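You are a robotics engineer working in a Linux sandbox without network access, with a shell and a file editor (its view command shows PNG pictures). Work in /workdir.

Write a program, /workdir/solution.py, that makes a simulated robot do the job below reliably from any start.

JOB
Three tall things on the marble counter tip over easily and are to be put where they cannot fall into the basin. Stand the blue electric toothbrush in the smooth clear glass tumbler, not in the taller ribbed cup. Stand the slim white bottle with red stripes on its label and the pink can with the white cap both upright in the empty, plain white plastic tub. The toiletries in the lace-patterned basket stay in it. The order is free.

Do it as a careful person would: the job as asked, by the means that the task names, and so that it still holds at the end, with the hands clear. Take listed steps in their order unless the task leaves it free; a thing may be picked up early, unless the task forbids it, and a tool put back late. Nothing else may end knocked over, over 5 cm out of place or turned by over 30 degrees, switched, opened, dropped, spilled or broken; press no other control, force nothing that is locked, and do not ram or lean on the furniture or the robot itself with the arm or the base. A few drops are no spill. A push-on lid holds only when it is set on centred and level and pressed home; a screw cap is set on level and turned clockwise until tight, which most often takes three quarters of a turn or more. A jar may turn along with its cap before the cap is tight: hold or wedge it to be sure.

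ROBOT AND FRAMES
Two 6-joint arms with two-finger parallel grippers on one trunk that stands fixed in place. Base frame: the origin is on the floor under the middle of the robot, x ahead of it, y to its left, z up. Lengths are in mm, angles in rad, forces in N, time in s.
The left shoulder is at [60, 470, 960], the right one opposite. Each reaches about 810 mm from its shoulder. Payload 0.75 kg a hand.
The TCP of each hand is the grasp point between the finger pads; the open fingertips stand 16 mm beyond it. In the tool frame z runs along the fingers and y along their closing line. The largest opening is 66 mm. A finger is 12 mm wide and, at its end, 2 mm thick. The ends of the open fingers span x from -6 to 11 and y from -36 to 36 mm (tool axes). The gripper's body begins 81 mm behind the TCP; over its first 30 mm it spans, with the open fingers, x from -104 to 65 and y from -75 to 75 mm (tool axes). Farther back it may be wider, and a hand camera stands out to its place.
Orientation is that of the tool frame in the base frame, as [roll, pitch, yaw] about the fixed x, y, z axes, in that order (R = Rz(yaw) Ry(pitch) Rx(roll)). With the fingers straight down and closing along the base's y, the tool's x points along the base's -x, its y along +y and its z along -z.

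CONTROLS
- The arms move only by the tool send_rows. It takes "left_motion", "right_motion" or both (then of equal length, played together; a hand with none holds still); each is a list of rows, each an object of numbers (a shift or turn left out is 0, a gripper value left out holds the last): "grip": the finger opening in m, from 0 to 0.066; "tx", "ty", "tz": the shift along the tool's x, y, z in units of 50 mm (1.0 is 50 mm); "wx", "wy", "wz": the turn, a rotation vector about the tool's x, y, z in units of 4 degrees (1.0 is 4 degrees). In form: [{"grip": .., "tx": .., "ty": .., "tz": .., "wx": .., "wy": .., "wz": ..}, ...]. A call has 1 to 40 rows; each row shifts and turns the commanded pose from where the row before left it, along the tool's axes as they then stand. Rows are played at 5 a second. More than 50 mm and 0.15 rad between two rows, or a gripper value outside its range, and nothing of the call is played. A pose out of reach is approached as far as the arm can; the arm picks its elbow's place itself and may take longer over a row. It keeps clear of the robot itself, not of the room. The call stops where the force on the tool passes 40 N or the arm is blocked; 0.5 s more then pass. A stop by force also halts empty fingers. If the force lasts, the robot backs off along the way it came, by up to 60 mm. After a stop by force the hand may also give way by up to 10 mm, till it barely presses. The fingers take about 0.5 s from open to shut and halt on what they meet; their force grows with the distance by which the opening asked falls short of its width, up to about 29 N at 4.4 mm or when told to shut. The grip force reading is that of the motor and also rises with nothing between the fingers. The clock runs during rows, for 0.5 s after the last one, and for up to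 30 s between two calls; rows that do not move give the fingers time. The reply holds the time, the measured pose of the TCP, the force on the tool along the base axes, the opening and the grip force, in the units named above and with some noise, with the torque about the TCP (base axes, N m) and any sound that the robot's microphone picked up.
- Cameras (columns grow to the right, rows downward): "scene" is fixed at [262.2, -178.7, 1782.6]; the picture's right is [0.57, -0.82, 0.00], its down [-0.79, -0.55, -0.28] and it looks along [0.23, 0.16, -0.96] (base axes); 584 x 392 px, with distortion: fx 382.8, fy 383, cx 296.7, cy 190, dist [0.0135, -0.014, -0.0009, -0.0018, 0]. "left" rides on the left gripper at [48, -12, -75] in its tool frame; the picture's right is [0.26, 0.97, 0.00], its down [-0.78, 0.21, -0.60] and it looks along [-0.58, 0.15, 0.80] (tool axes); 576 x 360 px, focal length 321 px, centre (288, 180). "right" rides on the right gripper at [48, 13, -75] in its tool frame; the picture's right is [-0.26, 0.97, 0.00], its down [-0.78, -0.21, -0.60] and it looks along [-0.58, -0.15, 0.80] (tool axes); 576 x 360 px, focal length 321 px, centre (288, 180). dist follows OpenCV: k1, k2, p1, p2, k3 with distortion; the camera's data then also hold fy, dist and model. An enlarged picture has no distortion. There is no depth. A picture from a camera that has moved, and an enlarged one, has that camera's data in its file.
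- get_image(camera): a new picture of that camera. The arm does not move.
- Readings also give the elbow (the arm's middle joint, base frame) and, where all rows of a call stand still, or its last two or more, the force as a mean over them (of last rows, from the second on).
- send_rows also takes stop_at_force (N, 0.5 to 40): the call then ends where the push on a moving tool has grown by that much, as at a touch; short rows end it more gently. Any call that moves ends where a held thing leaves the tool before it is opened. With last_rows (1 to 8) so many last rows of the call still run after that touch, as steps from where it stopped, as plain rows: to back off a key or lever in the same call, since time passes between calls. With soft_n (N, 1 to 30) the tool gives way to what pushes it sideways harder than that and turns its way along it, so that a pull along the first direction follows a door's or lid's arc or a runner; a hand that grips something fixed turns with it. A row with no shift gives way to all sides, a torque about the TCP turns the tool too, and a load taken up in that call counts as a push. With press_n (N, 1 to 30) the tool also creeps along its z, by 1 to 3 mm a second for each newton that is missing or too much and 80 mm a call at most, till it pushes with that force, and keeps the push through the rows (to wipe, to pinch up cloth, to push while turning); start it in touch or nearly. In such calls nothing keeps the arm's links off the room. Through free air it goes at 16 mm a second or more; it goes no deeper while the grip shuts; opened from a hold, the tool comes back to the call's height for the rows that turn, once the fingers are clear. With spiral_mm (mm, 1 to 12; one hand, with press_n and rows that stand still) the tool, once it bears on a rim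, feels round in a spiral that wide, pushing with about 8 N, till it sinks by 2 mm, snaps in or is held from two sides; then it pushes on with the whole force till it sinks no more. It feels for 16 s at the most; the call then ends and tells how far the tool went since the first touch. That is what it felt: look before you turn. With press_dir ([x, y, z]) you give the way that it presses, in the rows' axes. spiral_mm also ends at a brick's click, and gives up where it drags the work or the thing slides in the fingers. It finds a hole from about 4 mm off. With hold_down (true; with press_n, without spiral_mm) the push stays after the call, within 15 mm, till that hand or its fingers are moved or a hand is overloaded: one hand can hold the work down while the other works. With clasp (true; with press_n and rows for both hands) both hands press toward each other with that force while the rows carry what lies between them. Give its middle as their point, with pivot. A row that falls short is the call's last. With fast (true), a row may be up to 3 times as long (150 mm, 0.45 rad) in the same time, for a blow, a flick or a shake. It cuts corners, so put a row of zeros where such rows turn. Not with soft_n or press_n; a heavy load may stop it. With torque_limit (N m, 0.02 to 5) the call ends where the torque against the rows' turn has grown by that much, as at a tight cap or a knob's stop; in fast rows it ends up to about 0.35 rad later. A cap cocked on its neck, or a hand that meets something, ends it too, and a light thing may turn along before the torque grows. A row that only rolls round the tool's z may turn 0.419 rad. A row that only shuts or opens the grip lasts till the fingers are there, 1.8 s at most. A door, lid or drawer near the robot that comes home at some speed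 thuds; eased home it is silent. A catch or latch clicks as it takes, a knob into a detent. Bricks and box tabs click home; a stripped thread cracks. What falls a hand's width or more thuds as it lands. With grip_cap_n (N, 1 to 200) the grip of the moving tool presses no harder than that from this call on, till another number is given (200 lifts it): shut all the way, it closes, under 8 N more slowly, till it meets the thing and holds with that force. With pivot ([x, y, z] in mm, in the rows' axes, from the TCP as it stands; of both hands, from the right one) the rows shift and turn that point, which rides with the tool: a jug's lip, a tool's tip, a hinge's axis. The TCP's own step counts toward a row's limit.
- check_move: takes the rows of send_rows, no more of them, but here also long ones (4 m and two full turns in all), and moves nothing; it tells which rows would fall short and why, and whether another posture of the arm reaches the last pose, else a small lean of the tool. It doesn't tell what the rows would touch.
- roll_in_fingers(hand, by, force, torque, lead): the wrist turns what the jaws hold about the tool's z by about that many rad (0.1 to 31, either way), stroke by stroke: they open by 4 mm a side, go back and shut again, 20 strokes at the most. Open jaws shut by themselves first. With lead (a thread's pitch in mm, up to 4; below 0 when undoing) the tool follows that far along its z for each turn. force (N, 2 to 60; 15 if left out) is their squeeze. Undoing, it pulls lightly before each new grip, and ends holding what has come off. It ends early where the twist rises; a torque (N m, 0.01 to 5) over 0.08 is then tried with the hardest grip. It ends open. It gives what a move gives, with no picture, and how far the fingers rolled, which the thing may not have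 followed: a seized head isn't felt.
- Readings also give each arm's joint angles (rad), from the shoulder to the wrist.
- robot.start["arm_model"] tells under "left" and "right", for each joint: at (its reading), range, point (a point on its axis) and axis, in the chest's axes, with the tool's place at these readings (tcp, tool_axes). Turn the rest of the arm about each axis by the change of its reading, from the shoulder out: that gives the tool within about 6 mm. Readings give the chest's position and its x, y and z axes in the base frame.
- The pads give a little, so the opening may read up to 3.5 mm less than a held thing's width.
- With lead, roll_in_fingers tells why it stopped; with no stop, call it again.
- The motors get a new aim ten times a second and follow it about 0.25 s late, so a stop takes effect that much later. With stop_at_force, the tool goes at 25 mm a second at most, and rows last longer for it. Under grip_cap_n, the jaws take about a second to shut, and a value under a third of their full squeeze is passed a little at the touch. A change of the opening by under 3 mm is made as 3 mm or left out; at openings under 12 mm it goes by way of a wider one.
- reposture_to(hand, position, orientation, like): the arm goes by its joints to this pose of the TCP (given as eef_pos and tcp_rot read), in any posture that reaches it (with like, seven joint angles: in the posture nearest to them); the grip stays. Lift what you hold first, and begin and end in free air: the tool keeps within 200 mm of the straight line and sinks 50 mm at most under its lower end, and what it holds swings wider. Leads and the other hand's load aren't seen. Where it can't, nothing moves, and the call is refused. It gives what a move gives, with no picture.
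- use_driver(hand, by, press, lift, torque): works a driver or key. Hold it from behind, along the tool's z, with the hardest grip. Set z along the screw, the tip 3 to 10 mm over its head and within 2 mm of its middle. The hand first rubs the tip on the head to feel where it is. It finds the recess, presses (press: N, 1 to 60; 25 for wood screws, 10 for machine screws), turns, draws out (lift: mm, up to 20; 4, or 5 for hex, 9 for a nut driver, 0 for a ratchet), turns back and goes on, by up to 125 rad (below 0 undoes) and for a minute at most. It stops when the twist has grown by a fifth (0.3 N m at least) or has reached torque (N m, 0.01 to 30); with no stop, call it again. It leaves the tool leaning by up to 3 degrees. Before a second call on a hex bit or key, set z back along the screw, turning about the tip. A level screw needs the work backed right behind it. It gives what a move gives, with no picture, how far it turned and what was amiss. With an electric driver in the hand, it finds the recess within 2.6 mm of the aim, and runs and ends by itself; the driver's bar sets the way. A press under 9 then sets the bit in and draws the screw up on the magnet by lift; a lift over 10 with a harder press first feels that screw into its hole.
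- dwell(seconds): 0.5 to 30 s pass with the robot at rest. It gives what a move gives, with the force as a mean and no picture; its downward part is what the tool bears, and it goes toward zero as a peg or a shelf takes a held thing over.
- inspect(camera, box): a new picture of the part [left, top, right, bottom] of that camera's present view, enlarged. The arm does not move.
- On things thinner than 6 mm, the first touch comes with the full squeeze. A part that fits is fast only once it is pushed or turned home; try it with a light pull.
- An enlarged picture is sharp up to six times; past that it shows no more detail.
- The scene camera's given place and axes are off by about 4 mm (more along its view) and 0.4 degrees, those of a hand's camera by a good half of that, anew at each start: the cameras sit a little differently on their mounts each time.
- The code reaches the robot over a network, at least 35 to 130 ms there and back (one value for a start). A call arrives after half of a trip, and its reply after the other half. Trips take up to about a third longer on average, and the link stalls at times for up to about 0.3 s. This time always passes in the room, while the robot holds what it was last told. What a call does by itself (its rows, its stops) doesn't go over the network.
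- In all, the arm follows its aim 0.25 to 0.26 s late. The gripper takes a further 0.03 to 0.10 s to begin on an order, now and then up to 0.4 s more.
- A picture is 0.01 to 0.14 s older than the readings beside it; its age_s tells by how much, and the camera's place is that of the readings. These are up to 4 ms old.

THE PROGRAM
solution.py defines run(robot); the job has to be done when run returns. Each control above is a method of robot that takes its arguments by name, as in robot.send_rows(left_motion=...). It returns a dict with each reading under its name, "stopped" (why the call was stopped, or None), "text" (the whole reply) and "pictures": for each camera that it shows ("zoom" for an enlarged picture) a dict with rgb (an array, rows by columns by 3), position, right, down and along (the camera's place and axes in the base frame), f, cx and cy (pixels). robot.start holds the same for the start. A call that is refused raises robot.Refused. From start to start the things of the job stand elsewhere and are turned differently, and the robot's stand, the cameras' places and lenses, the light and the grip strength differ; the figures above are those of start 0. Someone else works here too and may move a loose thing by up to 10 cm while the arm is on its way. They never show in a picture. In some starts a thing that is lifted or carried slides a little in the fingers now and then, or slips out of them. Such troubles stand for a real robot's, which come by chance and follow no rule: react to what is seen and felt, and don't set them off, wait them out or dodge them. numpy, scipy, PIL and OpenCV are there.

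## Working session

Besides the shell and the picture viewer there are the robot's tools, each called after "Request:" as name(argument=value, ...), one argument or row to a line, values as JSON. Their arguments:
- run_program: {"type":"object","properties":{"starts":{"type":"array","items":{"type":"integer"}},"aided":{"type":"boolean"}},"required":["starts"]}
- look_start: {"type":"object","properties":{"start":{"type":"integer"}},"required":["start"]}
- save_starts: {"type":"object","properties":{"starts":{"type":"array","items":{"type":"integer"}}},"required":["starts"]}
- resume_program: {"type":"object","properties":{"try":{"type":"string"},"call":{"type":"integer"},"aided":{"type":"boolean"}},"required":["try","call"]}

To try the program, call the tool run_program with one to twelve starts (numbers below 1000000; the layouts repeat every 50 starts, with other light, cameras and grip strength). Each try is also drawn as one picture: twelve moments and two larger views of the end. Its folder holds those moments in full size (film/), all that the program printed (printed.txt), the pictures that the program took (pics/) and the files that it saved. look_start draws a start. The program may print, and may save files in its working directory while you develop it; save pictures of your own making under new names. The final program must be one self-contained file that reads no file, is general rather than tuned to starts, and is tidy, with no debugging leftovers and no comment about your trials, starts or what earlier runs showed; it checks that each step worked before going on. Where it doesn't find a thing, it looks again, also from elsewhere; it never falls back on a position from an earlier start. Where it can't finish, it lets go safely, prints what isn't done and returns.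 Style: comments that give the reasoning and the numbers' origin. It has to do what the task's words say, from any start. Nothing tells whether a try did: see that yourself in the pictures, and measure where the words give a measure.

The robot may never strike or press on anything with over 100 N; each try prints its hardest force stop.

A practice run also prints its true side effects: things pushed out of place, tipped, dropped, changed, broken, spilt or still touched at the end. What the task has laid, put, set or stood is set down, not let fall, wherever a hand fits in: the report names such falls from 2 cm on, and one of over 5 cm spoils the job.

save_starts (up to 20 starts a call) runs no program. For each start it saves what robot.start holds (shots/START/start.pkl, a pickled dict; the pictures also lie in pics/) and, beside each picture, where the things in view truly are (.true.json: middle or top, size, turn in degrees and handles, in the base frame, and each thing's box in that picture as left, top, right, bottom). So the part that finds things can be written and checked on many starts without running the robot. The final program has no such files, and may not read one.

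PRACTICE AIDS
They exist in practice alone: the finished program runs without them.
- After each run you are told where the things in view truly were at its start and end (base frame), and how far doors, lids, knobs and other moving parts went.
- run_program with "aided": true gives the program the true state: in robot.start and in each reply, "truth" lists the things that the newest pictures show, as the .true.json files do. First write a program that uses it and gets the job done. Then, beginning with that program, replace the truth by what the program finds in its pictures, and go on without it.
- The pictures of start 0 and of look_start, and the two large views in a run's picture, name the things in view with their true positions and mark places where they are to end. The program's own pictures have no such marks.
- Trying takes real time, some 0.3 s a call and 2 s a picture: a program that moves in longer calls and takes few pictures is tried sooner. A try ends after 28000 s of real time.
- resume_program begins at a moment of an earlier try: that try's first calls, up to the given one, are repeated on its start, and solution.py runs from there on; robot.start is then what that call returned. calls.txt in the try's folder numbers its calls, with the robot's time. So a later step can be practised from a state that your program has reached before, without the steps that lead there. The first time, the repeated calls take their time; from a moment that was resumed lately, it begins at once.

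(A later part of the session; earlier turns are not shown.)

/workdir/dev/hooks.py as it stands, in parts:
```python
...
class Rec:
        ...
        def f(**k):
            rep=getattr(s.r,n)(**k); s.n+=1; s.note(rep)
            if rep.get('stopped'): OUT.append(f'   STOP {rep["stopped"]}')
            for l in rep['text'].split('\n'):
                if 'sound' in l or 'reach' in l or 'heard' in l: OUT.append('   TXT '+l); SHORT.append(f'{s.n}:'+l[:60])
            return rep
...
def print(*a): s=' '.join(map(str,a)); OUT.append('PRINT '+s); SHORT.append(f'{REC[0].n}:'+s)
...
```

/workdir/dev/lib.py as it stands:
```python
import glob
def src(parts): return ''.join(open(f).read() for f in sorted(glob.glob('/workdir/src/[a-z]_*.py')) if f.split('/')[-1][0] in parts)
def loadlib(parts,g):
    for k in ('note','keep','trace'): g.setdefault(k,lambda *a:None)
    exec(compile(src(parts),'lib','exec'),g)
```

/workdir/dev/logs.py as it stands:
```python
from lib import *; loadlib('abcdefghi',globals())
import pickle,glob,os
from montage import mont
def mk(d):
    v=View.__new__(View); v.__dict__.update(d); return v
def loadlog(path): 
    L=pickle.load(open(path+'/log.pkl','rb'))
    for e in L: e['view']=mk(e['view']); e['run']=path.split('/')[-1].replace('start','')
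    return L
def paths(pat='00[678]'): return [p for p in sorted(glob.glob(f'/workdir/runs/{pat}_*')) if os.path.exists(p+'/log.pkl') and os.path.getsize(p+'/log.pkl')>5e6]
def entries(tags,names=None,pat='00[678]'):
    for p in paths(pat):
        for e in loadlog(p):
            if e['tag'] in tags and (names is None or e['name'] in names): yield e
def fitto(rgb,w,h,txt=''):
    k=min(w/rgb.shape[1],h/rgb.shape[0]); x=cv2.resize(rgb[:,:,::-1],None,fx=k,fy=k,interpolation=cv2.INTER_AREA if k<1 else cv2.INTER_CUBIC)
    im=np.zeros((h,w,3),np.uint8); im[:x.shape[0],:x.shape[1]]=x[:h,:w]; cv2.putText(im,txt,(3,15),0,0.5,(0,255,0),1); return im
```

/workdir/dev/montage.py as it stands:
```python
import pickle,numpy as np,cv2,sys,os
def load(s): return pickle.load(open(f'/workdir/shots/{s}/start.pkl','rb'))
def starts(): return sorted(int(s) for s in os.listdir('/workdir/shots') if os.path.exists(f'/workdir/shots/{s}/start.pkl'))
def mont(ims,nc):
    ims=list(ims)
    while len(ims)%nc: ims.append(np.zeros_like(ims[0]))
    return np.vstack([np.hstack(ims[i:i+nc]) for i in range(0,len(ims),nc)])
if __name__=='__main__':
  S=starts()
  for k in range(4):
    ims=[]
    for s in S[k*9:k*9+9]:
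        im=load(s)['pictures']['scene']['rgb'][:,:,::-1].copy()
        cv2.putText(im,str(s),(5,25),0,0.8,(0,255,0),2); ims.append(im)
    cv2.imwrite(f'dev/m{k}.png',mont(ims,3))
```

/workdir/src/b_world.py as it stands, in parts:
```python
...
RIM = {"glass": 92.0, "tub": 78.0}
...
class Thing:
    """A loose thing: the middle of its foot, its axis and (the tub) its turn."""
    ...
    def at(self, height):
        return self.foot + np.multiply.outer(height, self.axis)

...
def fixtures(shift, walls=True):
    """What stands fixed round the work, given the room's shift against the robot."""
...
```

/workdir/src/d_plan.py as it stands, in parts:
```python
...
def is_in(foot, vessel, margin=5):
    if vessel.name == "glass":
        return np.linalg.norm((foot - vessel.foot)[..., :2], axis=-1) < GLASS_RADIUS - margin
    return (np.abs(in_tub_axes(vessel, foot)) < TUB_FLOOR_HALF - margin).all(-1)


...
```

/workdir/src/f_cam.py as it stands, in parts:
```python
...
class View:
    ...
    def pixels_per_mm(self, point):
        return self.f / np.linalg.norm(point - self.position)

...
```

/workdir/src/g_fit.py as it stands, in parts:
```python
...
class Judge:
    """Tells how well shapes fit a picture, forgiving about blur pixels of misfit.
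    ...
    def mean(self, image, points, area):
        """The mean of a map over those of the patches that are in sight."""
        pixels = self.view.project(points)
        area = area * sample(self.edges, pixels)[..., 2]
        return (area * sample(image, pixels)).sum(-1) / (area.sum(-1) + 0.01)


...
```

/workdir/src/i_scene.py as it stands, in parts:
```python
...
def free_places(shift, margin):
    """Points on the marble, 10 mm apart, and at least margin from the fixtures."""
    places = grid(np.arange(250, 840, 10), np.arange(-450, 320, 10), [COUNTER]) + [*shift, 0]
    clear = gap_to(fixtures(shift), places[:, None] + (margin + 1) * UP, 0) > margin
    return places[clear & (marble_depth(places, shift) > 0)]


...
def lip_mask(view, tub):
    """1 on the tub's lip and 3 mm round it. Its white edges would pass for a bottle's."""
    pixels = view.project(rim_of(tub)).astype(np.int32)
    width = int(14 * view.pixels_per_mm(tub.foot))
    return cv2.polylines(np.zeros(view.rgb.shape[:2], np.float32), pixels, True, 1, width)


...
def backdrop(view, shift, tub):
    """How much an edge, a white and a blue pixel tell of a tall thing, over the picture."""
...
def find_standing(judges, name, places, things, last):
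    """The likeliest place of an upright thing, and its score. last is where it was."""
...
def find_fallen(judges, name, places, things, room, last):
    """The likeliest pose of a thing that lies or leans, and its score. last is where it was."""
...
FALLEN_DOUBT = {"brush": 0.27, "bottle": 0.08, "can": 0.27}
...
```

View /workdir/runs/017_start68/film.png

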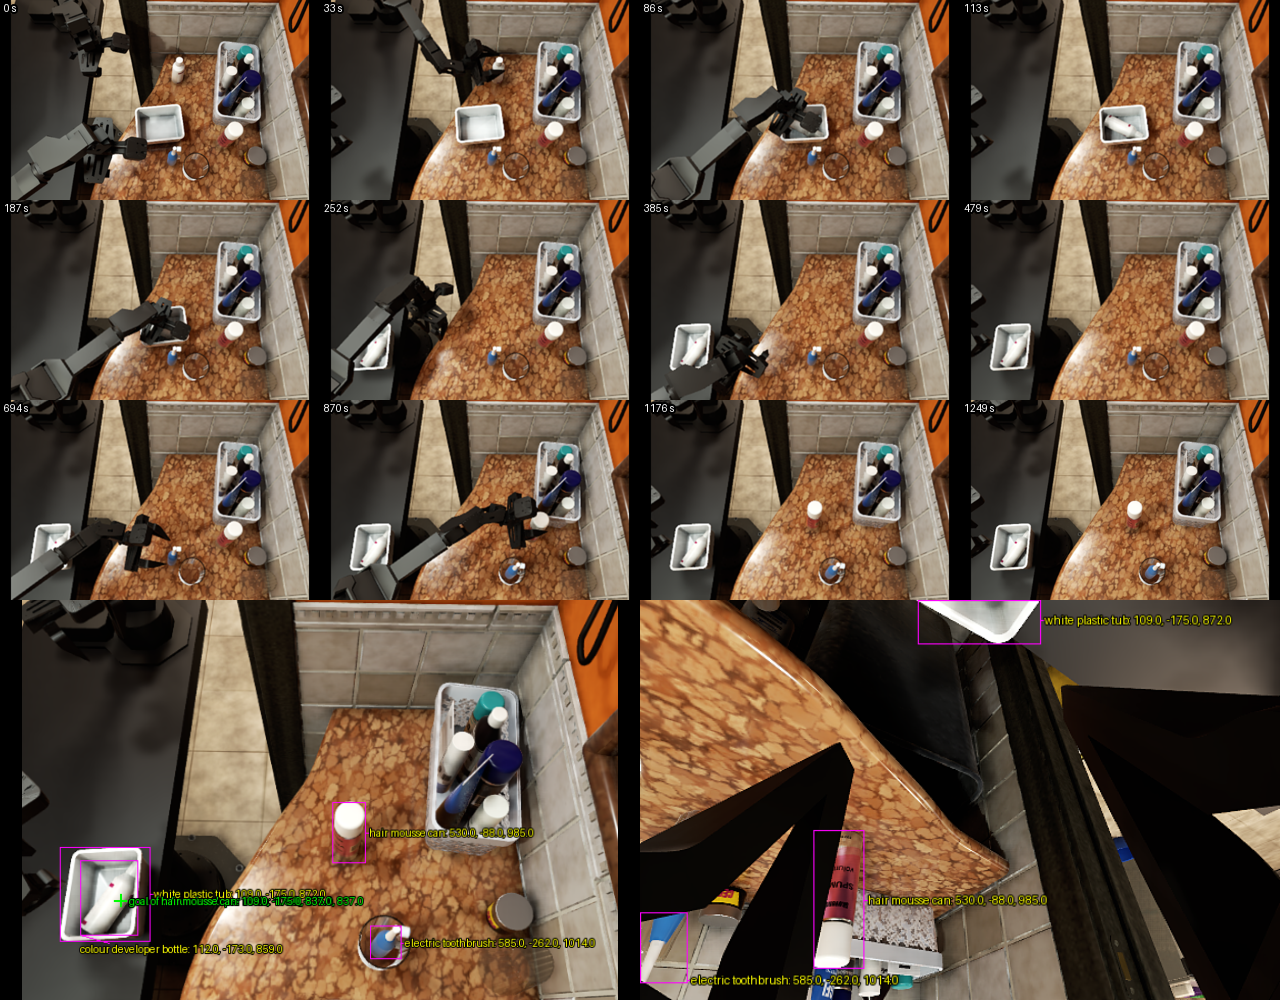

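```bash
cd /workdir/runs && cut -c1-250 017_start65/trace.txt | awk '/DROP/{p=1} p' | grep -v '^way\|^glass\|^brush\|lower' | head -70; echo ======; cut -c1-250 017_start64/trace.txt | awk '/DROP/{p=1} p' | grep  '^JOB\|^sight\|^can\|PRINT' | head -30
```

```text
PRINT DROP can 0.2
TROUBLE the held thing left the tool 0 T[507.0, 54.0, 966.0] tilt 58 z[896.0, 1036.0]
  135 t199.7 open     [ 464.1    4.1 1132.1   22.4   29.5   -9.8] lead[0.2 0.2 3.2] w66.1 F[-0.6, -2.4, 0.2]  T[507.0, 54.0, 966.0] tilt 58 z[896.0, 1036.0]
  136 t202.5 back     [ 399.   -12.1 1149.9   22.7   30.   -10.8] lead[-2.6 -7.7 14.3] w66.1 F[8.7, 19.0, 5.6]  T[507.0, 54.0, 966.0] tilt 58 z[896.0, 1036.0]
PRINT the held thing left the tool; looking again
tub 0.81 tub@[506.9  13.5 895. ] ax[0. 0.] yaw136 False
found 0 brush@[ 593.1 -187.4  907. ] ax[0. 0.] 0.92 bottle@[573.  41. 895.] ax[0. 0.] 0.29 can@[524.1  83.  895. ] ax[0. 0.] 0.63 T[507.0, 54.0, 966.0] tilt 58 z[896.0, 1036.0]
found 0 bottle@[573.  41. 895.] ax[0. 0.] 0.29 can@[524.1  83.  895. ] ax[0. 0.] 0.63 T[507.0, 54.0, 966.0] tilt 58 z[896.0, 1036.0]
can 0.63 can@[524.1  83.  895. ] ax[0. 0.] T[507.0, 54.0, 966.0] tilt 58 z[896.0, 1036.0]
found 0 bottle@[573.  41. 895.] ax[0. 0.] 0.29 bottle@[533.   11.7 909.8] ax[22.7 16.4] 0.82 T[507.0, 54.0, 966.0] tilt 58 z[896.0, 1036.0]
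bottle 0.82 bottle@[533.   11.7 909.8] ax[22.7 16.4] T[561.0, 33.0, 968.0] tilt 37 z[894.0, 1041.0]
JOB bottle right -2.12 [ 580.5   42.5 1023.7   57.2   15.1   11.5] [ 391.3  -58.4 1022.   105.   -12.     0. ] 127 bottle@[389.5 -51.6 895. ] ax[0. 0.] T[561.0, 33.0, 968.0] tilt 37 z[894.0, 1041.0]
tub 0.73 tub@[512.1  18.9 895. ] ax[0. 0.] yaw136 False T[515.0, 21.0, 934.0] tilt 0 z[895.0, 973.0]
found 0 brush@[ 593.3 -187.3  907. ] ax[0. 0.] 0.93 bottle@[584.1  49.4 895. ] ax[0. 0.] 0.23 can@[522.9  81.2 899. ] ax[0. 0.] 0.78 T[561.0, 33.0, 968.0] tilt 37 z[894.0, 1041.0]
found 0 bottle@[593.   56.1 895. ] ax[0. 0.] 0.23 can@[522.9  81.2 899. ] ax[0. 0.] 0.78 T[561.0, 33.0, 968.0] tilt 37 z[894.0, 1041.0]
can 0.78 can@[522.9  81.2 899. ] ax[0. 0.] T[507.0, 54.0, 966.0] tilt 58 z[896.0, 1036.0]
found 0 bottle@[593.   56.1 895. ] ax[0. 0.] 0.24 T[561.0, 33.0, 968.0] tilt 37 z[894.0, 1041.0]
bottle 0.24 bottle@[593.   56.1 895. ] ax[0. 0.] T[561.0, 33.0, 968.0] tilt 37 z[894.0, 1041.0]
sight 0.13 bottle@[534.3  16.2 901.6] ax[25.7 16.1] [  7.9   3.8 -11.2] T[561.0, 33.0, 968.0] tilt 37 z[894.0, 1041.0]
  147 t226.3 approach [ 545.1  -19.4 1051.6   57.5   15.2   11.8] lead[ 2.   0.1 -1.4] w43.0 F[-13.0, -10.1, 1.7] [ 43.3  65.7 -39.1  -1.7   0.2   2.3] T[561.0, 33.0, 968.0] tilt 37 z[894.0, 1041.0]
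sight 0.21 bottle@[529.3   8.7 905.5] ax[26.7 18.7] [-2.8 -1.9  0.7] T[561.0, 33.0, 968.0] tilt 37 z[894.0, 1041.0]
  149 t235.7 approach [ 570.5   10.  1026.3   55.7   15.5   13.9] lead[ 0.8  2.2 -0.4] w43.0 F[-14.8, -13.1, 2.7] [ 15.1  34.4 -13.1   0.   -0.1  -0.1] T[561.0, 33.0, 968.0] tilt 37 z[894.0, 1041.0]
sight 0.20 bottle@[526.1   5.2 908. ] ax[27.6 19.9] [-1.1 -0.7  0.1] T[561.0, 33.0, 968.0] tilt 37 z[894.0, 1041.0]
  151 t237.5 approach [ 578.4   32.3 1019.1   55.7   15.6   13.8] lead[ 0.7  1.3 -0.6] w43.0 F[-15.5, -13.4, 3.3] [ 6.1 11.4 -5.9 -0.2 -0.1  0.2] T[561.0, 33.0, 968.0] tilt 37 z[894.0, 1041.0]
sight 0.24 bottle@[524.2   5.  907.8] ax[28.1 19.9] [-0.9 -0.3 -0.8] T[561.0, 33.0, 968.0] tilt 37 z[894.0, 1041.0]
  153 t239.4 approach [ 584.6   43.6 1012.2   55.2   15.6   14.2] lead[0.5 1.4 0.4] w43.0 F[-16.0, -13.5, 4.1] [-1.  -0.2  0.3  0.   0.   0.2] T[561.0, 33.0, 968.0] tilt 37 z[894.0, 1041.0]
  154 t242.6 shut     [ 585.    45.4 1013.2   55.2   15.3   14.1] lead[ 0.2 -0.4 -0.6] w23.0 F[-6.0, -5.7, 3.9]  T[560.0, 32.0, 967.0] tilt 38 z[894.0, 1040.0]
  155 t246.3 rise     [ 580.2   40.6 1075.8   54.3   18.4   14.7] lead[-5.8 -4.5 37.8] w23.0 F[-0.8, 0.5, -10.6]  T[554.0, 25.0, 1030.0] tilt 41 z[958.0, 1101.0]
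  156 t248.3 rise     [ 574.5   37.9 1114.1   55.6   15.5   14. ] lead[-6.1 -5.8 37.9] w23.0 F[0.9, 1.2, -9.1]  T[550.0, 24.0, 1066.0] tilt 38 z[993.0, 1139.0]
hold 0.31 1.58 [-0.  -0.7 -0.1] 23.00 T[550.0, 24.0, 1066.0] tilt 38 z[993.0, 1139.0]
  158 t251.8 carried  [ 456.   -46.5 1140.9   82.2   13.    11.3] lead[-6.2 -4.5 18.1] w23.0 F[17.7, 12.7, 0.7] 49 8 [ -0.8   0.6 -20.1  -0.5   2.1  -0.8] T[443.0, -68.0, 1094.0] tilt 34 z[1020.0, 1168.0]
hold 0.26 1.72 [-0.1 -0.8 -0.4] 23.00 T[443.0, -68.0, 1094.0] tilt 34 z[1020.0, 1168.0]
  160 t255.2 carried  [ 388.   -59.3 1072.2  105.6  -12.     1.4] lead[-0.8 -0.2 -4.5] w23.0 F[-2.8, -1.4, 3.8] 114 10 [  4.9   3.3 -22.8  -0.4   1.2   1.5] T[387.0, -61.0, 1020.0] tilt 7 z[946.0, 1093.0]
hold 0.28 1.15 [ 0.2 -1.1  0.6] 23.00 T[387.0, -61.0, 1020.0] tilt 7 z[946.0, 1093.0]
  171 t269.2 open     [ 394.3  -56.1 1019.9  105.   -12.6    2.9] lead[-0.8 -1.6 -7.5] w43.4 F[-4.3, -2.3, -0.3]  T[393.0, -66.0, 966.0] tilt 0 z[895.0, 1037.0]
  172 t271.9 back     [ 414.  -124.9 1001.3  105.   -11.1    4.5] lead[-2. -5. 11.] w43.4 F[14.7, 7.8, -8.8]  T[393.0, -66.0, 966.0] tilt 0 z[895.0, 1037.0]
sight 0.27 bottle@[391.8 -78.1 889. ] ax[0.2 6.1] [ -1.1 -14.5  -3. ] T[393.0, -66.0, 966.0] tilt 0 z[895.0, 1037.0]
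tub 0.86 tub@[508.9  19.3 895. ] ax[0. 0.] yaw134 False
found 0 brush@[ 593.  -187.4  907. ] ax[0. 0.] 0.92 bottle@[390.1 -67.7 895. ] ax[0. 0.] 0.47 can@[521.3  80.3 899. ] ax[0. 0.] 0.79 T[393.0, -66.0, 966.0] tilt 0 z[895.0, 1037.0]
found 0 bottle@[390.1 -67.7 895. ] ax[0. 0.] 0.47 can@[521.3  80.3 899. ] ax[0. 0.] 0.79 T[393.0, -66.0, 966.0] tilt 0 z[895.0, 1037.0]
can 0.79 can@[521.3  80.3 899. ] ax[0. 0.] T[505.0, 55.0, 966.0] tilt 58 z[896.0, 1036.0]
found 0 bottle@[390.2 -67.6 895. ] ax[0. 0.] 0.47 T[393.0, -66.0, 966.0] tilt 0 z[895.0, 1037.0]
bottle 0.47 bottle@[390.2 -67.6 895. ] ax[0. 0.] T[393.0, -66.0, 966.0] tilt 0 z[895.0, 1037.0]
JOB can left 0.04 [ 521.3   80.3 1039.    -7.5   30.     0. ] [ 521.9   51.2 1039.   -15.    30.     0. ] 140 can@[521.9  51.2 899. ] ax[0. 0.] T[505.0, 55.0, 966.0] tilt 58 z[896.0, 1036.0]
tub 0.87 tub@[508.9  19.3 895. ] ax[0. 0.] yaw134 False T[512.0, 22.0, 934.0] tilt 0 z[895.0, 973.0]
found 0 brush@[ 593.1 -187.4  907. ] ax[0. 0.] 0.92 bottle@[390.1 -67.7 895. ] ax[0. 0.] 0.47 can@[521.1  80.3 899. ] ax[0. 0.] 0.79 T[505.0, 55.0, 966.0] tilt 58 z[896.0, 1036.0]
found 0 bottle@[390.1 -67.7 895. ] ax[0. 0.] 0.47 can@[521.1  80.3 899. ] ax[0. 0.] 0.79 T[505.0, 55.0, 966.0] tilt 58 z[896.0, 1036.0]
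can 0.79 can@[521.1  80.3 899. ] ax[0. 0.] T[505.0, 55.0, 966.0] tilt 58 z[896.0, 1036.0]
found 0 bottle@[390.1 -67.7 895. ] ax[0. 0.] 0.47 T[505.0, 55.0, 966.0] tilt 58 z[896.0, 1036.0]
bottle 0.47 bottle@[390.1 -67.7 895. ] ax[0. 0.] T[393.0, -66.0, 966.0] tilt 0 z[895.0, 1037.0]
sight 0.02 can@[497.   51.5 904.2] ax[-0.3  4.7] [-25.  -17.2   4.7] T[505.0, 55.0, 966.0] tilt 58 z[896.0, 1036.0]
sight 0.04 can@[513.4  75.2 887.5] ax[-2.1 -4.3] [-13.1 -15.7 -12. ] T[505.0, 55.0, 966.0] tilt 58 z[896.0, 1036.0]
  188 t304.8 open     [ 445.    91.5 1034.2   -7.2   30.1   -0.3] lead[ 1.5  0.6 -6.5] w66.1 F[1.2, -0.6, 3.6]  T[505.0, 55.0, 966.0] tilt 58 z[896.0, 1036.0]
  189 t307.6 back     [ 375.1   97.1 1048.4   -7.5   30.8    1.4] lead[-0.4  4.3  6.8] w66.1 F[7.8, -16.2, -1.1]  T[505.0, 55.0, 966.0] tilt 58 z[896.0, 1036.0]
PRINT the can is not before the fingers; looking again
tub 0.87 tub@[509.   19.3 895. ] ax[0. 0.] yaw134 False
found 0 brush@[ 593.  -187.4  907. ] ax[0. 0.] 0.92 bottle@[390.1 -67.7 895. ] ax[0. 0.] 0.47 can@[521.2  80.3 899. ] ax[0. 0.] 0.59 T[505.0, 55.0, 966.0] tilt 58 z[896.0, 1036.0]
found 0 bottle@[390.1 -67.7 895. ] ax[0. 0.] 0.47 can@[521.2  80.3 899. ] ax[0. 0.] 0.59 T[505.0, 55.0, 966.0] tilt 58 z[896.0, 1036.0]
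can 0.59 can@[521.2  80.3 899. ] ax[0. 0.] T[505.0, 55.0, 966.0] tilt 58 z[896.0, 1036.0]
found 0 bottle@[390.1 -67.7 895. ] ax[0. 0.] 0.47 T[505.0, 55.0, 966.0] tilt 58 z[896.0, 1036.0]
bottle 0.47 bottle@[390.1 -67.7 895. ] ax[0. 0.] T[393.0, -66.0, 966.0] tilt 0 z[895.0, 1037.0]
JOB bottle right 0.03 [ 390.1  -67.7 1022.    82.5   30.     0. ] [ 496.     6.9 1026.    75.    30.     0. ] 127 bottle@[496.    6.9 899. ] ax[0. 0.] T[393.0, -66.0, 966.0] tilt 0 z[895.0, 1037.0]
tub 0.87 tub@[508.9  19.3 895. ] ax[0. 0.] yaw134 False T[512.0, 22.0, 934.0] tilt 0 z[895.0, 973.0]
found 0 brush@[ 593.1 -187.4  907. ] ax[0. 0.] 0.92 bottle@[390.1 -67.7 895. ] ax[0. 0.] 0.48 can@[521.3  80.3 899. ] ax[0. 0.] 0.79 T[393.0, -66.0, 966.0] tilt 0 z[895.0, 1037.0]
found 0 bottle@[390.1 -67.7 895. ] ax[0. 0.] 0.48 can@[521.3  80.3 899. ] ax[0. 0.] 0.79 T[393.0, -66.0, 966.0] tilt 0 z[895.0, 1037.0]
can 0.79 can@[521.3  80.3 899. ] ax[0. 0.] T[505.0, 55.0, 966.0] tilt 58 z[896.0, 1036.0]
found 0 bottle@[390.2 -67.7 895. ] ax[0. 0.] 0.48 T[393.0, -66.0, 966.0] tilt 0 z[895.0, 1037.0]
bottle 0.48 bottle@[390.2 -67.7 895. ] ax[0. 0.] T[393.0, -66.0, 966.0] tilt 0 z[895.0, 1037.0]
sight 0.27 bottle@[393.9 -69.8 892.4] ax[-0.1  0.1] [ 3.6 -1.9 -2.6] T[393.0, -66.0, 966.0] tilt 0 z[895.0, 1037.0]
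  200 t326.2 approach [ 378.6 -141.2 1043.7   82.6   29.8   -0.2] lead[ 2.   1.7 -2.3] w66.1 F[-11.8, -4.1, -2.2] [ 15.1  71.7 -24.4  -0.1   0.2   0.1] T[393.0, -66.0, 966.0] tilt 0 z[895.0, 1037.0]
======
PRINT DROP can 0.0
PRINT the held thing left the tool; looking again
can 0.74 can@[464.  -82.9 918.1] ax[26.  40.7] T[513.0, -9.0, 962.0] tilt 62 z[895.0, 1029.0]
JOB can left -1.11 [ 523.9   20.9 1000.1   26.6   70.4  -38.8] [ 538.4  175.3 1040.    15.    24.     0. ] 145 can@[545.2 177.1 895. ] ax[0. 0.] T[513.0, -9.0, 962.0] tilt 62 z[895.0, 1029.0]
can 0.48 can@[521.3   8.6 899. ] ax[0. 0.] T[513.0, -9.0, 962.0] tilt 62 z[895.0, 1029.0]
sight 0.20 can@[466.2 -85.4 922.8] ax[25.8 41.3] [ 1.8 -1.   2.9] T[513.0, -9.0, 962.0] tilt 62 z[895.0, 1029.0]
sight 0.10 can@[465.  -85.9 921.4] ax[25.6 41.5] [-1.8 -0.2 -1.4] T[513.0, -9.0, 962.0] tilt 62 z[895.0, 1029.0]
PRINT the can is not before the fingers; looking again
can 0.69 can@[464.  -83.  918.1] ax[26.  40.7] T[513.0, -9.0, 962.0] tilt 62 z[895.0, 1029.0]
JOB can left -1.11 [ 524.    20.8 1000.    26.7   70.4  -38.8] [ 538.4  175.3 1040.    15.    24.     0. ] 145 can@[545.2 177.1 895. ] ax[0. 0.] T[513.0, -9.0, 962.0] tilt 62 z[895.0, 1029.0]
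can 0.47 can@[521.1   8.6 899. ] ax[0. 0.] T[513.0, -9.0, 962.0] tilt 62 z[895.0, 1029.0]
sight 0.18 can@[462.2 -83.6 924.4] ax[26.3 40.6] [-1. -1.  6.] T[513.0, -9.0, 962.0] tilt 62 z[895.0, 1029.0]
sight 0.10 can@[464.9 -85.5 921.3] ax[25.7 41.3] [ 1.1 -0.  -4.2] T[513.0, -9.0, 962.0] tilt 62 z[895.0, 1029.0]
PRINT the can is not before the fingers; looking again
can 0.69 can@[463.9 -83.1 918.2] ax[26.  40.8] T[513.0, -9.0, 962.0] tilt 62 z[895.0, 1029.0]
JOB can left -1.05 [524.   20.9 999.7  26.8  70.6 -38.9] [ 538.4  175.3 1040.    15.    24.     0. ] 145 can@[545.2 177.1 895. ] ax[0. 0.] T[513.0, -9.0, 962.0] tilt 62 z[895.0, 1029.0]
can 0.48 can@[521.2   8.6 899. ] ax[0. 0.] T[513.0, -9.0, 962.0] tilt 62 z[895.0, 1029.0]
sight 0.18 can@[462.2 -84.3 924.9] ax[26.4 40.9] [-0.7 -0.9  5.5] T[513.0, -9.0, 962.0] tilt 62 z[895.0, 1029.0]
sight 0.12 can@[464.1 -84.4 920. ] ax[26.3 40.8] [ 1.4 -0.5 -4. ] T[513.0, -9.0, 962.0] tilt 62 z[895.0, 1029.0]
PRINT the can is not before the fingers; looking again
can 0.69 can@[464.  -83.  918.1] ax[26.  40.8] T[513.0, -9.0, 962.0] tilt 62 z[895.0, 1029.0]
JOB can left -1.10 [ 524.    20.9 1000.    26.7   70.4  -38.8] [ 538.4  175.3 1040.    15.    24.     0. ] 145 can@[545.2 177.1 895. ] ax[0. 0.] T[513.0, -9.0, 962.0] tilt 62 z[895.0, 1029.0]
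can 0.48 can@[521.2   8.6 899. ] ax[0. 0.] T[513.0, -9.0, 962.0] tilt 62 z[895.0, 1029.0]
sight 0.18 can@[466.6 -83.6 921.5] ax[25.4 40.8] [ 1.3 -0.4  4.2] T[513.0, -9.0, 962.0] tilt 62 z[895.0, 1029.0]
sight 0.10 can@[466.  -85.2 920. ] ax[25.3 41.3] [-1.1 -0.5 -2.6] T[513.0, -9.0, 962.0] tilt 62 z[895.0, 1029.0]
PRINT the can is not before the fingers; looking again
can 0.69 can@[463.7 -83.3 918.2] ax[26.1 40.9] T[513.0, -9.0, 962.0] tilt 62 z[895.0, 1029.0]
JOB can left -0.92 [524.   21.  999.2  27.   70.9 -39. ] [ 538.4  175.3 1040.    15.    24.     0. ] 145 can@[545.2 177.1 895. ] ax[0. 0.] T[513.0, -9.0, 962.0] tilt 62 z[895.0, 1029.0]
can 0.48 can@[521.3   8.6 899. ] ax[0. 0.] T[513.0, -9.0, 962.0] tilt 62 z[895.0, 1029.0]
sight 0.18 can@[463.2 -84.3 924.8] ax[26.4 41. ] [ 0.3 -0.8  5.5] T[513.0, -9.0, 962.0] tilt 62 z[895.0, 1029.0]
```

```bash
cd /workdir/runs && cut -c1-220 017_start71/trace.txt | awk '/DROP/{p=1} p' | grep  '^JOB\|^sight\|^bottle\|PRINT' | head -30;  cut -c1-220 017_start71/trace.txt | awk '/JOB can/{p=1} p' | grep -v '^found\|^glass\|^brush\|sight\|approach' | head -40
```

```text
PRINT DROP bottle 0.0
PRINT the held thing left the tool; looking again
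bottle 0.44 bottle@[473.8 -15.6 915.6] ax[ 11.4 -41.7] T[490.0, -55.0, 952.0] tilt 60 z[891.0, 1012.0]
JOB bottle right -1.41 [ 493.5 -106.3 1002.6  -41.7   21.3   32.1] [ 362.2 -103.6 1022.     0.   -18.     0. ] 127 bottle@[ 369.2 -103.6  895. ] ax[0. 0.] T[490.0, -55.0, 952.0] tilt 60 z[891.0, 1012.0]
bottle 0.16 bottle@[ 405.9 -100.1  895. ] ax[0. 0.] T[490.0, -55.0, 952.0] tilt 60 z[891.0, 1012.0]
sight 0.07 bottle@[485.2  16.2 918.8] ax[ 10.2 -43.3] [ 8.7 28.3 -0. ] T[490.0, -55.0, 952.0] tilt 60 z[891.0, 1012.0]
sight 0.11 bottle@[478.8  37.7 915.5] ax[  6.8 -45.4] [-5.1 45.3 -7.3] T[490.0, -55.0, 952.0] tilt 60 z[891.0, 1012.0]
sight 0.12 bottle@[470.9  35.  912.3] ax[  8.2 -44.3] [-4.8 -0.2 -0.7] T[490.0, -55.0, 952.0] tilt 60 z[891.0, 1012.0]
sight 0.15 bottle@[472.1  39.3 913.2] ax[  8.8 -44.2] [2.4 4.4 0.8] T[498.0, -58.0, 952.0] tilt 60 z[891.0, 1012.0]
PRINT the bottle is not before the fingers; looking again
bottle 0.39 bottle@[478.4 -20.5 915.6] ax[ 12.  -41.4] T[495.0, -59.0, 951.0] tilt 60 z[891.0, 1012.0]
JOB bottle right -1.09 [ 499.5 -110.5 1002.9  -41.6   21.6   31.4] [ 352.2 -153.6 1022.     0.   -18.     0. ] 127 bottle@[ 359.2 -153.6  895. ] ax[0. 0.] T[495.0, -59.0, 951.0] tilt 60 z[891.0, 1012.0]
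bottle 0.16 bottle@[ 424.8 -137.9  895. ] ax[0. 0.] T[495.0, -59.0, 951.0] tilt 60 z[891.0, 1012.0]
sight 0.06 bottle@[511.9 -21.8 933.1] ax[ 11.5 -42.5] [32.3 -3.7 15.2] T[495.0, -59.0, 951.0] tilt 60 z[891.0, 1012.0]
sight 0.11 bottle@[484.2  29.7 912.4] ax[  7.6 -44.2] [-4.1 44.  -7.8] T[495.0, -59.0, 951.0] tilt 60 z[891.0, 1012.0]
sight 0.13 bottle@[480.2  21.5 907.4] ax[  9.7 -42.2] [ 0.7 -3.7 -0.7] T[495.0, -59.0, 951.0] tilt 60 z[891.0, 1012.0]
sight 0.16 bottle@[483.9  25.2 907.6] ax[  8.5 -41.7] [1.  4.8 2. ] T[507.0, -67.0, 951.0] tilt 60 z[891.0, 1012.0]
sight 0.25 bottle@[488.8  41.  910.8] ax[  5.7 -43.9] [-1.1 11.  -1.2] T[525.0, -74.0, 951.0] tilt 60 z[891.0, 1012.0]
PRINT the bottle is not before the fingers; looking again
bottle 0.41 bottle@[491.5 -36.4 915.8] ax[  9.  -42.9] T[505.0, -77.0, 951.0] tilt 60 z[891.0, 1012.0]
JOB bottle right -0.58 [ 506.8 -135.4  994.2   65.    22.3   35.4] [ 320.1 -240.5 1022.    97.5   60.     0. ] 127 bottle@[ 319.2 -233.6  895. ] ax[0. 0.] T[505.0, -77.0, 951.0] tilt 60 z[891.0, 1012.0]
bottle 0.20 bottle@[ 476.2 -102.6  899. ] ax[0. 0.] T[505.0, -77.0, 951.0] tilt 60 z[891.0, 1012.0]
sight -0.03 bottle@[483.4 -14.2 915. ] ax[  7.6 -42.9] [-11.   22.2  -0.2] T[505.0, -77.0, 951.0] tilt 60 z[891.0, 1012.0]
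PRINT the bottle is not before the fingers; looking again
bottle 0.41 bottle@[491.5 -36.4 915.8] ax[  9.  -42.9] T[505.0, -77.0, 951.0] tilt 60 z[891.0, 1012.0]
JOB bottle right -0.60 [ 506.8 -135.5  994.1   65.    22.3   35.5] [ 320.1 -240.5 1022.    97.5   60.     0. ] 127 bottle@[ 319.2 -233.6  895. ] ax[0. 0.] T[505.0, -77.0, 951.0] tilt 60 z[891.0, 1012.0]
bottle 0.20 bottle@[ 476.7 -101.8  899. ] ax[0. 0.] T[505.0, -77.0, 951.0] tilt 60 z[891.0, 1012.0]
sight -0.02 bottle@[486.2 -14.8 911.7] ax[  6.5 -42. ] [-10.7  23.7  -0.7] T[505.0, -77.0, 951.0] tilt 60 z[891.0, 1012.0]
PRINT the bottle is not before the fingers; looking again
bottle 0.41 bottle@[491.6 -36.3 915.9] ax[  9. -43.] T[505.0, -77.0, 951.0] tilt 60 z[891.0, 1012.0]
JOB can right 1.11 [ 683.3  -79.1 1035.    52.5   18.     0. ] [ 507.2  -95.6 1039.   105.    18.     0. ] 140 can@[507.2 -95.6 899. ] ax[0. 0.] T[684.0, -71.0, 985.0] tilt 0 z[895.0, 1075.0]
way 25.62 [201.4  25.6] T[684.0, -71.0, 985.0] tilt 0 z[895.0, 1075.0]
tub 0.87 tub@[509.  -56.7 895. ] ax[0. 0.] yaw152 False T[510.0, -50.0, 934.0] tilt 0 z[895.0, 973.0]
can 0.98 can@[683.5 -79.  895. ] ax[0. 0.] T[684.0, -71.0, 985.0] tilt 0 z[895.0, 1075.0]
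bottle 0.20 bottle@[ 476.5 -102.4  899. ] ax[0. 0.] T[505.0, -77.0, 951.0] tilt 60 z[891.0, 1012.0]
  149 t338.9 shut     [ 672.4  -55.7 1027.4   52.5   18.    -2.1] lead[-1.6 -0.9 10.6] w44.4 F[-14.6, -8.0, 2.1]  T[683.0, -71.0, 985.0] tilt 1 z[895.0, 1075.0]
  150 t340.6 rise     [ 669.8  -57.4 1027.7   52.5   19.9   -1.6] lead[-5.8 -2.8 40.3] w44.4 F[8.7, 3.3, -5.8]  T[680.0, -72.0, 985.0] tilt 0 z[895.0, 1075.0]
  151 t342.4 rise     [ 665.4  -56.8 1049.1   52.8   18.8   -1.4] lead[-5.7 -5.4 48.6] w44.4 F[19.8, 9.8, -5.2]  T[676.0, -69.0, 1000.0] tilt 2 z[909.0, 1091.0]
hold 0.35 6.13 [ 1.2  0.7 -3.4] 44.40 T[676.0, -69.0, 1000.0] tilt 2 z[909.0, 1091.0]
way -24.80 [  3.8 -24.8] T[676.0, -69.0, 1000.0] tilt 2 z[909.0, 1091.0]
  153 t344.3 carried  [ 646.3  -62.8 1086.3   51.9   18.5   -1.9] lead[-7.8 -6.8 42.8] w44.4 F[28.0, 12.6, -1.1] 5 38 [-3.  -1.5 -4.7 -0.2  0.3  0.5] T[657.0, -75.0, 1036.0] tilt 3 z[945.0, 1127.0]
hold 0.38 6.25 [ 1.1  0.6 -3.1] 44.40 T[657.0, -75.0, 1036.0] tilt 3 z[945.0, 1127.0]
way -24.81 [ 40.6 -24.8] T[657.0, -75.0, 1036.0] tilt 3 z[945.0, 1127.0]
  155 t347.1 carried  [ 583.4  -73.1 1169.3   53.3   17.8   -2.1] lead[ -9.3 -10.   35.4] w44.4 F[22.4, 13.3, 3.8] 20 30 [-2.3 -3.5 -6.6  0.6  0.6  0.2] T[594.0, -84.0, 1118.0] tilt 3 z[1027.0, 1210.0]
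hold 0.32 6.17 [ 1.2  0.7 -3.4] 44.40 T[593.0, -84.0, 1118.0] tilt 3 z[1027.0, 1209.0]
tub 0.87 tub@[509.  -56.8 895. ] ax[0. 0.] yaw152 False T[510.0, -50.0, 934.0] tilt 0 z[895.0, 973.0]
way -24.81 [ 55.4 -24.8] T[593.0, -84.0, 1118.0] tilt 3 z[1027.0, 1210.0]
  158 t351.6 carried  [ 464.8  -56.7 1243.9   84.7   16.3   -2.4] lead[-0.1 -6.6 10.6] w44.4 F[-15.3, -6.0, -8.4] 64 36 [  8.6   3.1 -24.2   0.1   1.4   0.3] T[473.0, -63.0, 1201.0] tilt 7 z[1108.0, 1294.0]
hold 0.38 6.23 [ 1.1  0.4 -3.1] 44.40 T[473.0, -63.0, 1201.0] tilt 7 z[1108.0, 1294.0]
tub 0.76 tub@[501.3 -52.7 895. ] ax[0. 0.] yaw151 False T[510.0, -50.0, 934.0] tilt 0 z[895.0, 973.0]
way -14.03 [ 46.3 -14. ] T[473.0, -63.0, 1201.0] tilt 7 z[1108.0, 1294.0]
tub 0.76 tub@[501.2 -53.  895. ] ax[0. 0.] yaw151 False T[510.0, -50.0, 934.0] tilt 0 z[895.0, 973.0]
way -14.03 [ 46.3 -14. ] T[473.0, -63.0, 1201.0] tilt 7 z[1108.0, 1294.0]
  162 t358.0 carried  [ 514.9 -118.1 1246.    39.8   18.2   -3.1] lead[ -8.1 -12.5  28.7] w44.4 F[2.8, 1.9, -7.8] 40 21 [-8.4 -6.  19.2 -0.2 -1.5  0.8] T[524.0, -131.0, 1188.0] tilt 2 z[1097.0, 1279.0]
hold 0.34 6.45 [ 0.7  0.2 -2.2] 44.40 T[523.0, -131.0, 1187.0] tilt 2 z[1097.0, 1278.0]
tub 0.85 tub@[509.  -56.9 895. ] ax[0. 0.] yaw152 False T[510.0, -50.0, 934.0] tilt 0 z[895.0, 973.0]
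way -24.86 [ 51.2 -24.9] T[523.0, -131.0, 1187.0] tilt 2 z[1096.0, 1278.0]
tub 0.85 tub@[509.  -56.8 895. ] ax[0. 0.] yaw152 False T[510.0, -50.0, 934.0] tilt 0 z[895.0, 973.0]
way -24.86 [ 51.2 -24.9] T[523.0, -131.0, 1188.0] tilt 2 z[1097.0, 1279.0]
  166 t364.3 carried  [ 481.4  -80.3 1252.5   80.9   16.6   -1.8] lead[ 0.7 -6.9 11.4] w44.4 F[-18.9, -8.1, -12.7] 63 33 [  8.    5.2 -16.8   0.2   1.4  -0.9] T[489.0, -87.0, 1209.0] tilt 7 z[1116.0, 1302.0]
hold 0.42 6.28 [ 1.1  0.5 -3.2] 44.40 T[489.0, -87.0, 1209.0] tilt 7 z[1116.0, 1301.0]
tub 0.80 tub@[509.1 -56.8 895. ] ax[0. 0.] yaw152 False T[510.0, -50.0, 934.0] tilt 0 z[895.0, 973.0]
way -24.85 [ 40.  -24.9] T[489.0, -87.0, 1208.0] tilt 7 z[1116.0, 1301.0]
  169 t368.4 carried  [ 463.6  -64.2 1163.   103.2   17.5   -2.3] lead[ 0.5 -6.3  8. ] w44.4 F[1.1, 2.0, 4.2] 103 37 [-0.6  0.5 -2.9  0.   0.1  0.1] T[474.0, -71.0, 1124.0] tilt 8 z[1031.0, 1218.0]
hold 0.30 5.83 [ 0.3  0.1 -0.8] 44.40 T[473.0, -71.0, 1124.0] tilt 8 z[1031.0, 1218.0]
tub 0.75 tub@[509.1 -56.7 895. ] ax[0. 0.] yaw152 False T[510.0, -50.0, 934.0] tilt 0 z[895.0, 973.0]
way -24.84 [ 14.8 -24.8] T[473.0, -72.0, 1124.0] tilt 8 z[1031.0, 1218.0]
  172 t371.4 carried  [ 450.   -53.7 1159.8  101.7   18.    -0.1] lead[-7.9 -8.3 29.7] w44.4 F[24.5, 10.0, 3.8] 8 42 [-8.9 -1.8 22.5 -0.1 -0.7 -2.2] T[459.0, -62.0, 1121.0] tilt 6 z[1028.0, 1213.0]
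hold 0.33 5.48 [ 0.6  0.6 -1.8] 44.40 T[459.0, -62.0, 1121.0] tilt 6 z[1028.0, 1213.0]
tub 0.73 tub@[509.1 -56.7 895. ] ax[0. 0.] yaw152 False T[510.0, -50.0, 934.0] tilt 0 z[895.0, 973.0]
```

```bash
cd /workdir/dev && cat > tcan.py <<'EOF'
from logs import *
import logs,sys
from multiprocessing import Pool
cv2.setNumThreads(1)
IDX=pickle.load(open('/tmp/sv/index.pkl','rb'))
def one(e):
    if isinstance(e,str): fn=e[8:-4]; e=pickle.load(open(e,'rb')); v=mk(e['view'])
    else: fn=f"{e['run']}_{e['n']}"; v=mk(e['view'])
    n='can'; T=e['truth'][n]; shift=e['shift']; c=np.array(T['centre'])
    th={k:Thing(*t) for k,t in e['things'].items()}
    if not all(k in th for k in RIM): return None
    ves={k:th[k] for k in RIM}; tub=ves['tub']
    w=backdrop(v,shift,tub); places=free_places(shift,10); blurs=2*v.pixels_per_mm(places.mean(0)),0.8
    places=places[np.linalg.norm((places-c)[:,:2],axis=-1)<100]
    if not len(places): return None
    seen=1-lip_mask(v,tub)
    J=[Judge(v,b,*w,seen) for b in blurs]
    s,qs=find_standing(J,n,places,ves,None); f,qf=find_fallen(J,n,places,ves,fixtures(shift),None)
    return dict(fn=fn,tilt=T['tilt'],intub=bool(is_in(c,tub,-25)),qs=qs,qf=qf+logs.FALLEN_DOUBT[n],df=np.linalg.norm(f.at(90)-c),ft=np.degrees(np.arccos(f.axis[2])))
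if __name__=='__main__':
    E=[fn for fn,T in IDX if 'can' in T]
    for r in ('64','65'):
        for e in [e for e in loadlog('/workdir/runs/017_start'+r) if e['tag']=='survey' and e['truth']['can']['tilt']>15][:3]:
            E.append({**e,'view':e['view'].__dict__})
    R=[r for r in Pool(2).map(one,E,chunksize=4) if r]
    for r in R:
        if r['tilt']>15: print(r['fn'],r['tilt'],f"qs {r['qs']:.2f} qf {r['qf']:.2f} df {r['df']:.0f} ft {r['ft']:.0f}")
    S=sorted([r for r in R if r['tilt']<=15],key=lambda r:r['qs']-r['qf'])
    print('standing',[(r['fn'],round(float(r['qs']),2),round(float(r['qf']),2),round(r['ft'])) for r in S[:10]])
    for k in (False,True): print(k,np.quantile([r['qs'] for r in S if r['intub']==k],[0,.05,.25,.5,.75]).round(2))
EOF
time python tcan.py; cat /workdir/runs/01[1-5]_*/trace.txt | grep ' approach ' | sed 's/.*lead\[\([^]]*\)\] w\([0-9.]*\).*/\1 \2/' | python -c "
import sys,numpy as np
a=np.array([[float(x) for x in l.split()] for l in sys.stdin]); n=np.linalg.norm(a[:,:3],axis=1)
print(len(a),np.sort(n)[-15:].round(), np.unique(a[:,3].round(),return_counts=True))"
```

```text
014_0_20 90 qs 0.47 qf 0.96 df 4 ft 87
014_0_32 90 qs 0.47 qf 0.97 df 5 ft 87
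014_14_19 90 qs 0.48 qf 1.06 df 8 ft 87
016_65_43 59 qs 0.46 qf 0.88 df 6 ft 55
016_66_24 60 qs 0.48 qf 0.98 df 8 ft 57
017_64_117 62 qs 0.48 qf 0.97 df 13 ft 59
017_64_132 62 qs 0.48 qf 0.97 df 13 ft 59
017_64_147 62 qs 0.47 qf 0.97 df 13 ft 59
017_65_141 58 qs 0.64 qf 0.87 df 7 ft 54
017_65_178 58 qs 0.59 qf 0.85 df 6 ft 56
017_65_194 58 qs 0.59 qf 0.85 df 6 ft 55
standing [('012_52_58', 0.66, 0.75, 22), ('013_52_40', 0.71, 0.75, 22), ('015_4_41', 0.63, 0.66, 14), ('014_7_47', 0.59, 0.62, 88), ('012_19_40', 0.64, 0.66, 14), ('016_69_39', 0.56, 0.58, 17), ('012_57_26', 0.64, 0.65, 14), ('016_72_27', 0.53, 0.54, 51), ('016_69_58', 0.57, 0.57, 16), ('012_57_39', 0.62, 0.63, 14)]
False [0.47 0.73 0.79 0.85 0.88]
True [0.45 0.55 0.64 0.73 0.78]
853 [15. 15. 15. 15. 17. 17. 17. 18. 18. 18. 19. 19. 20. 22. 23.] (array([48., 62., 64., 65., 66.]), array([  6,  16,   4,   5, 822]))
real	4m44.332s
user	9m16.279s
sys	0m4.417s
```

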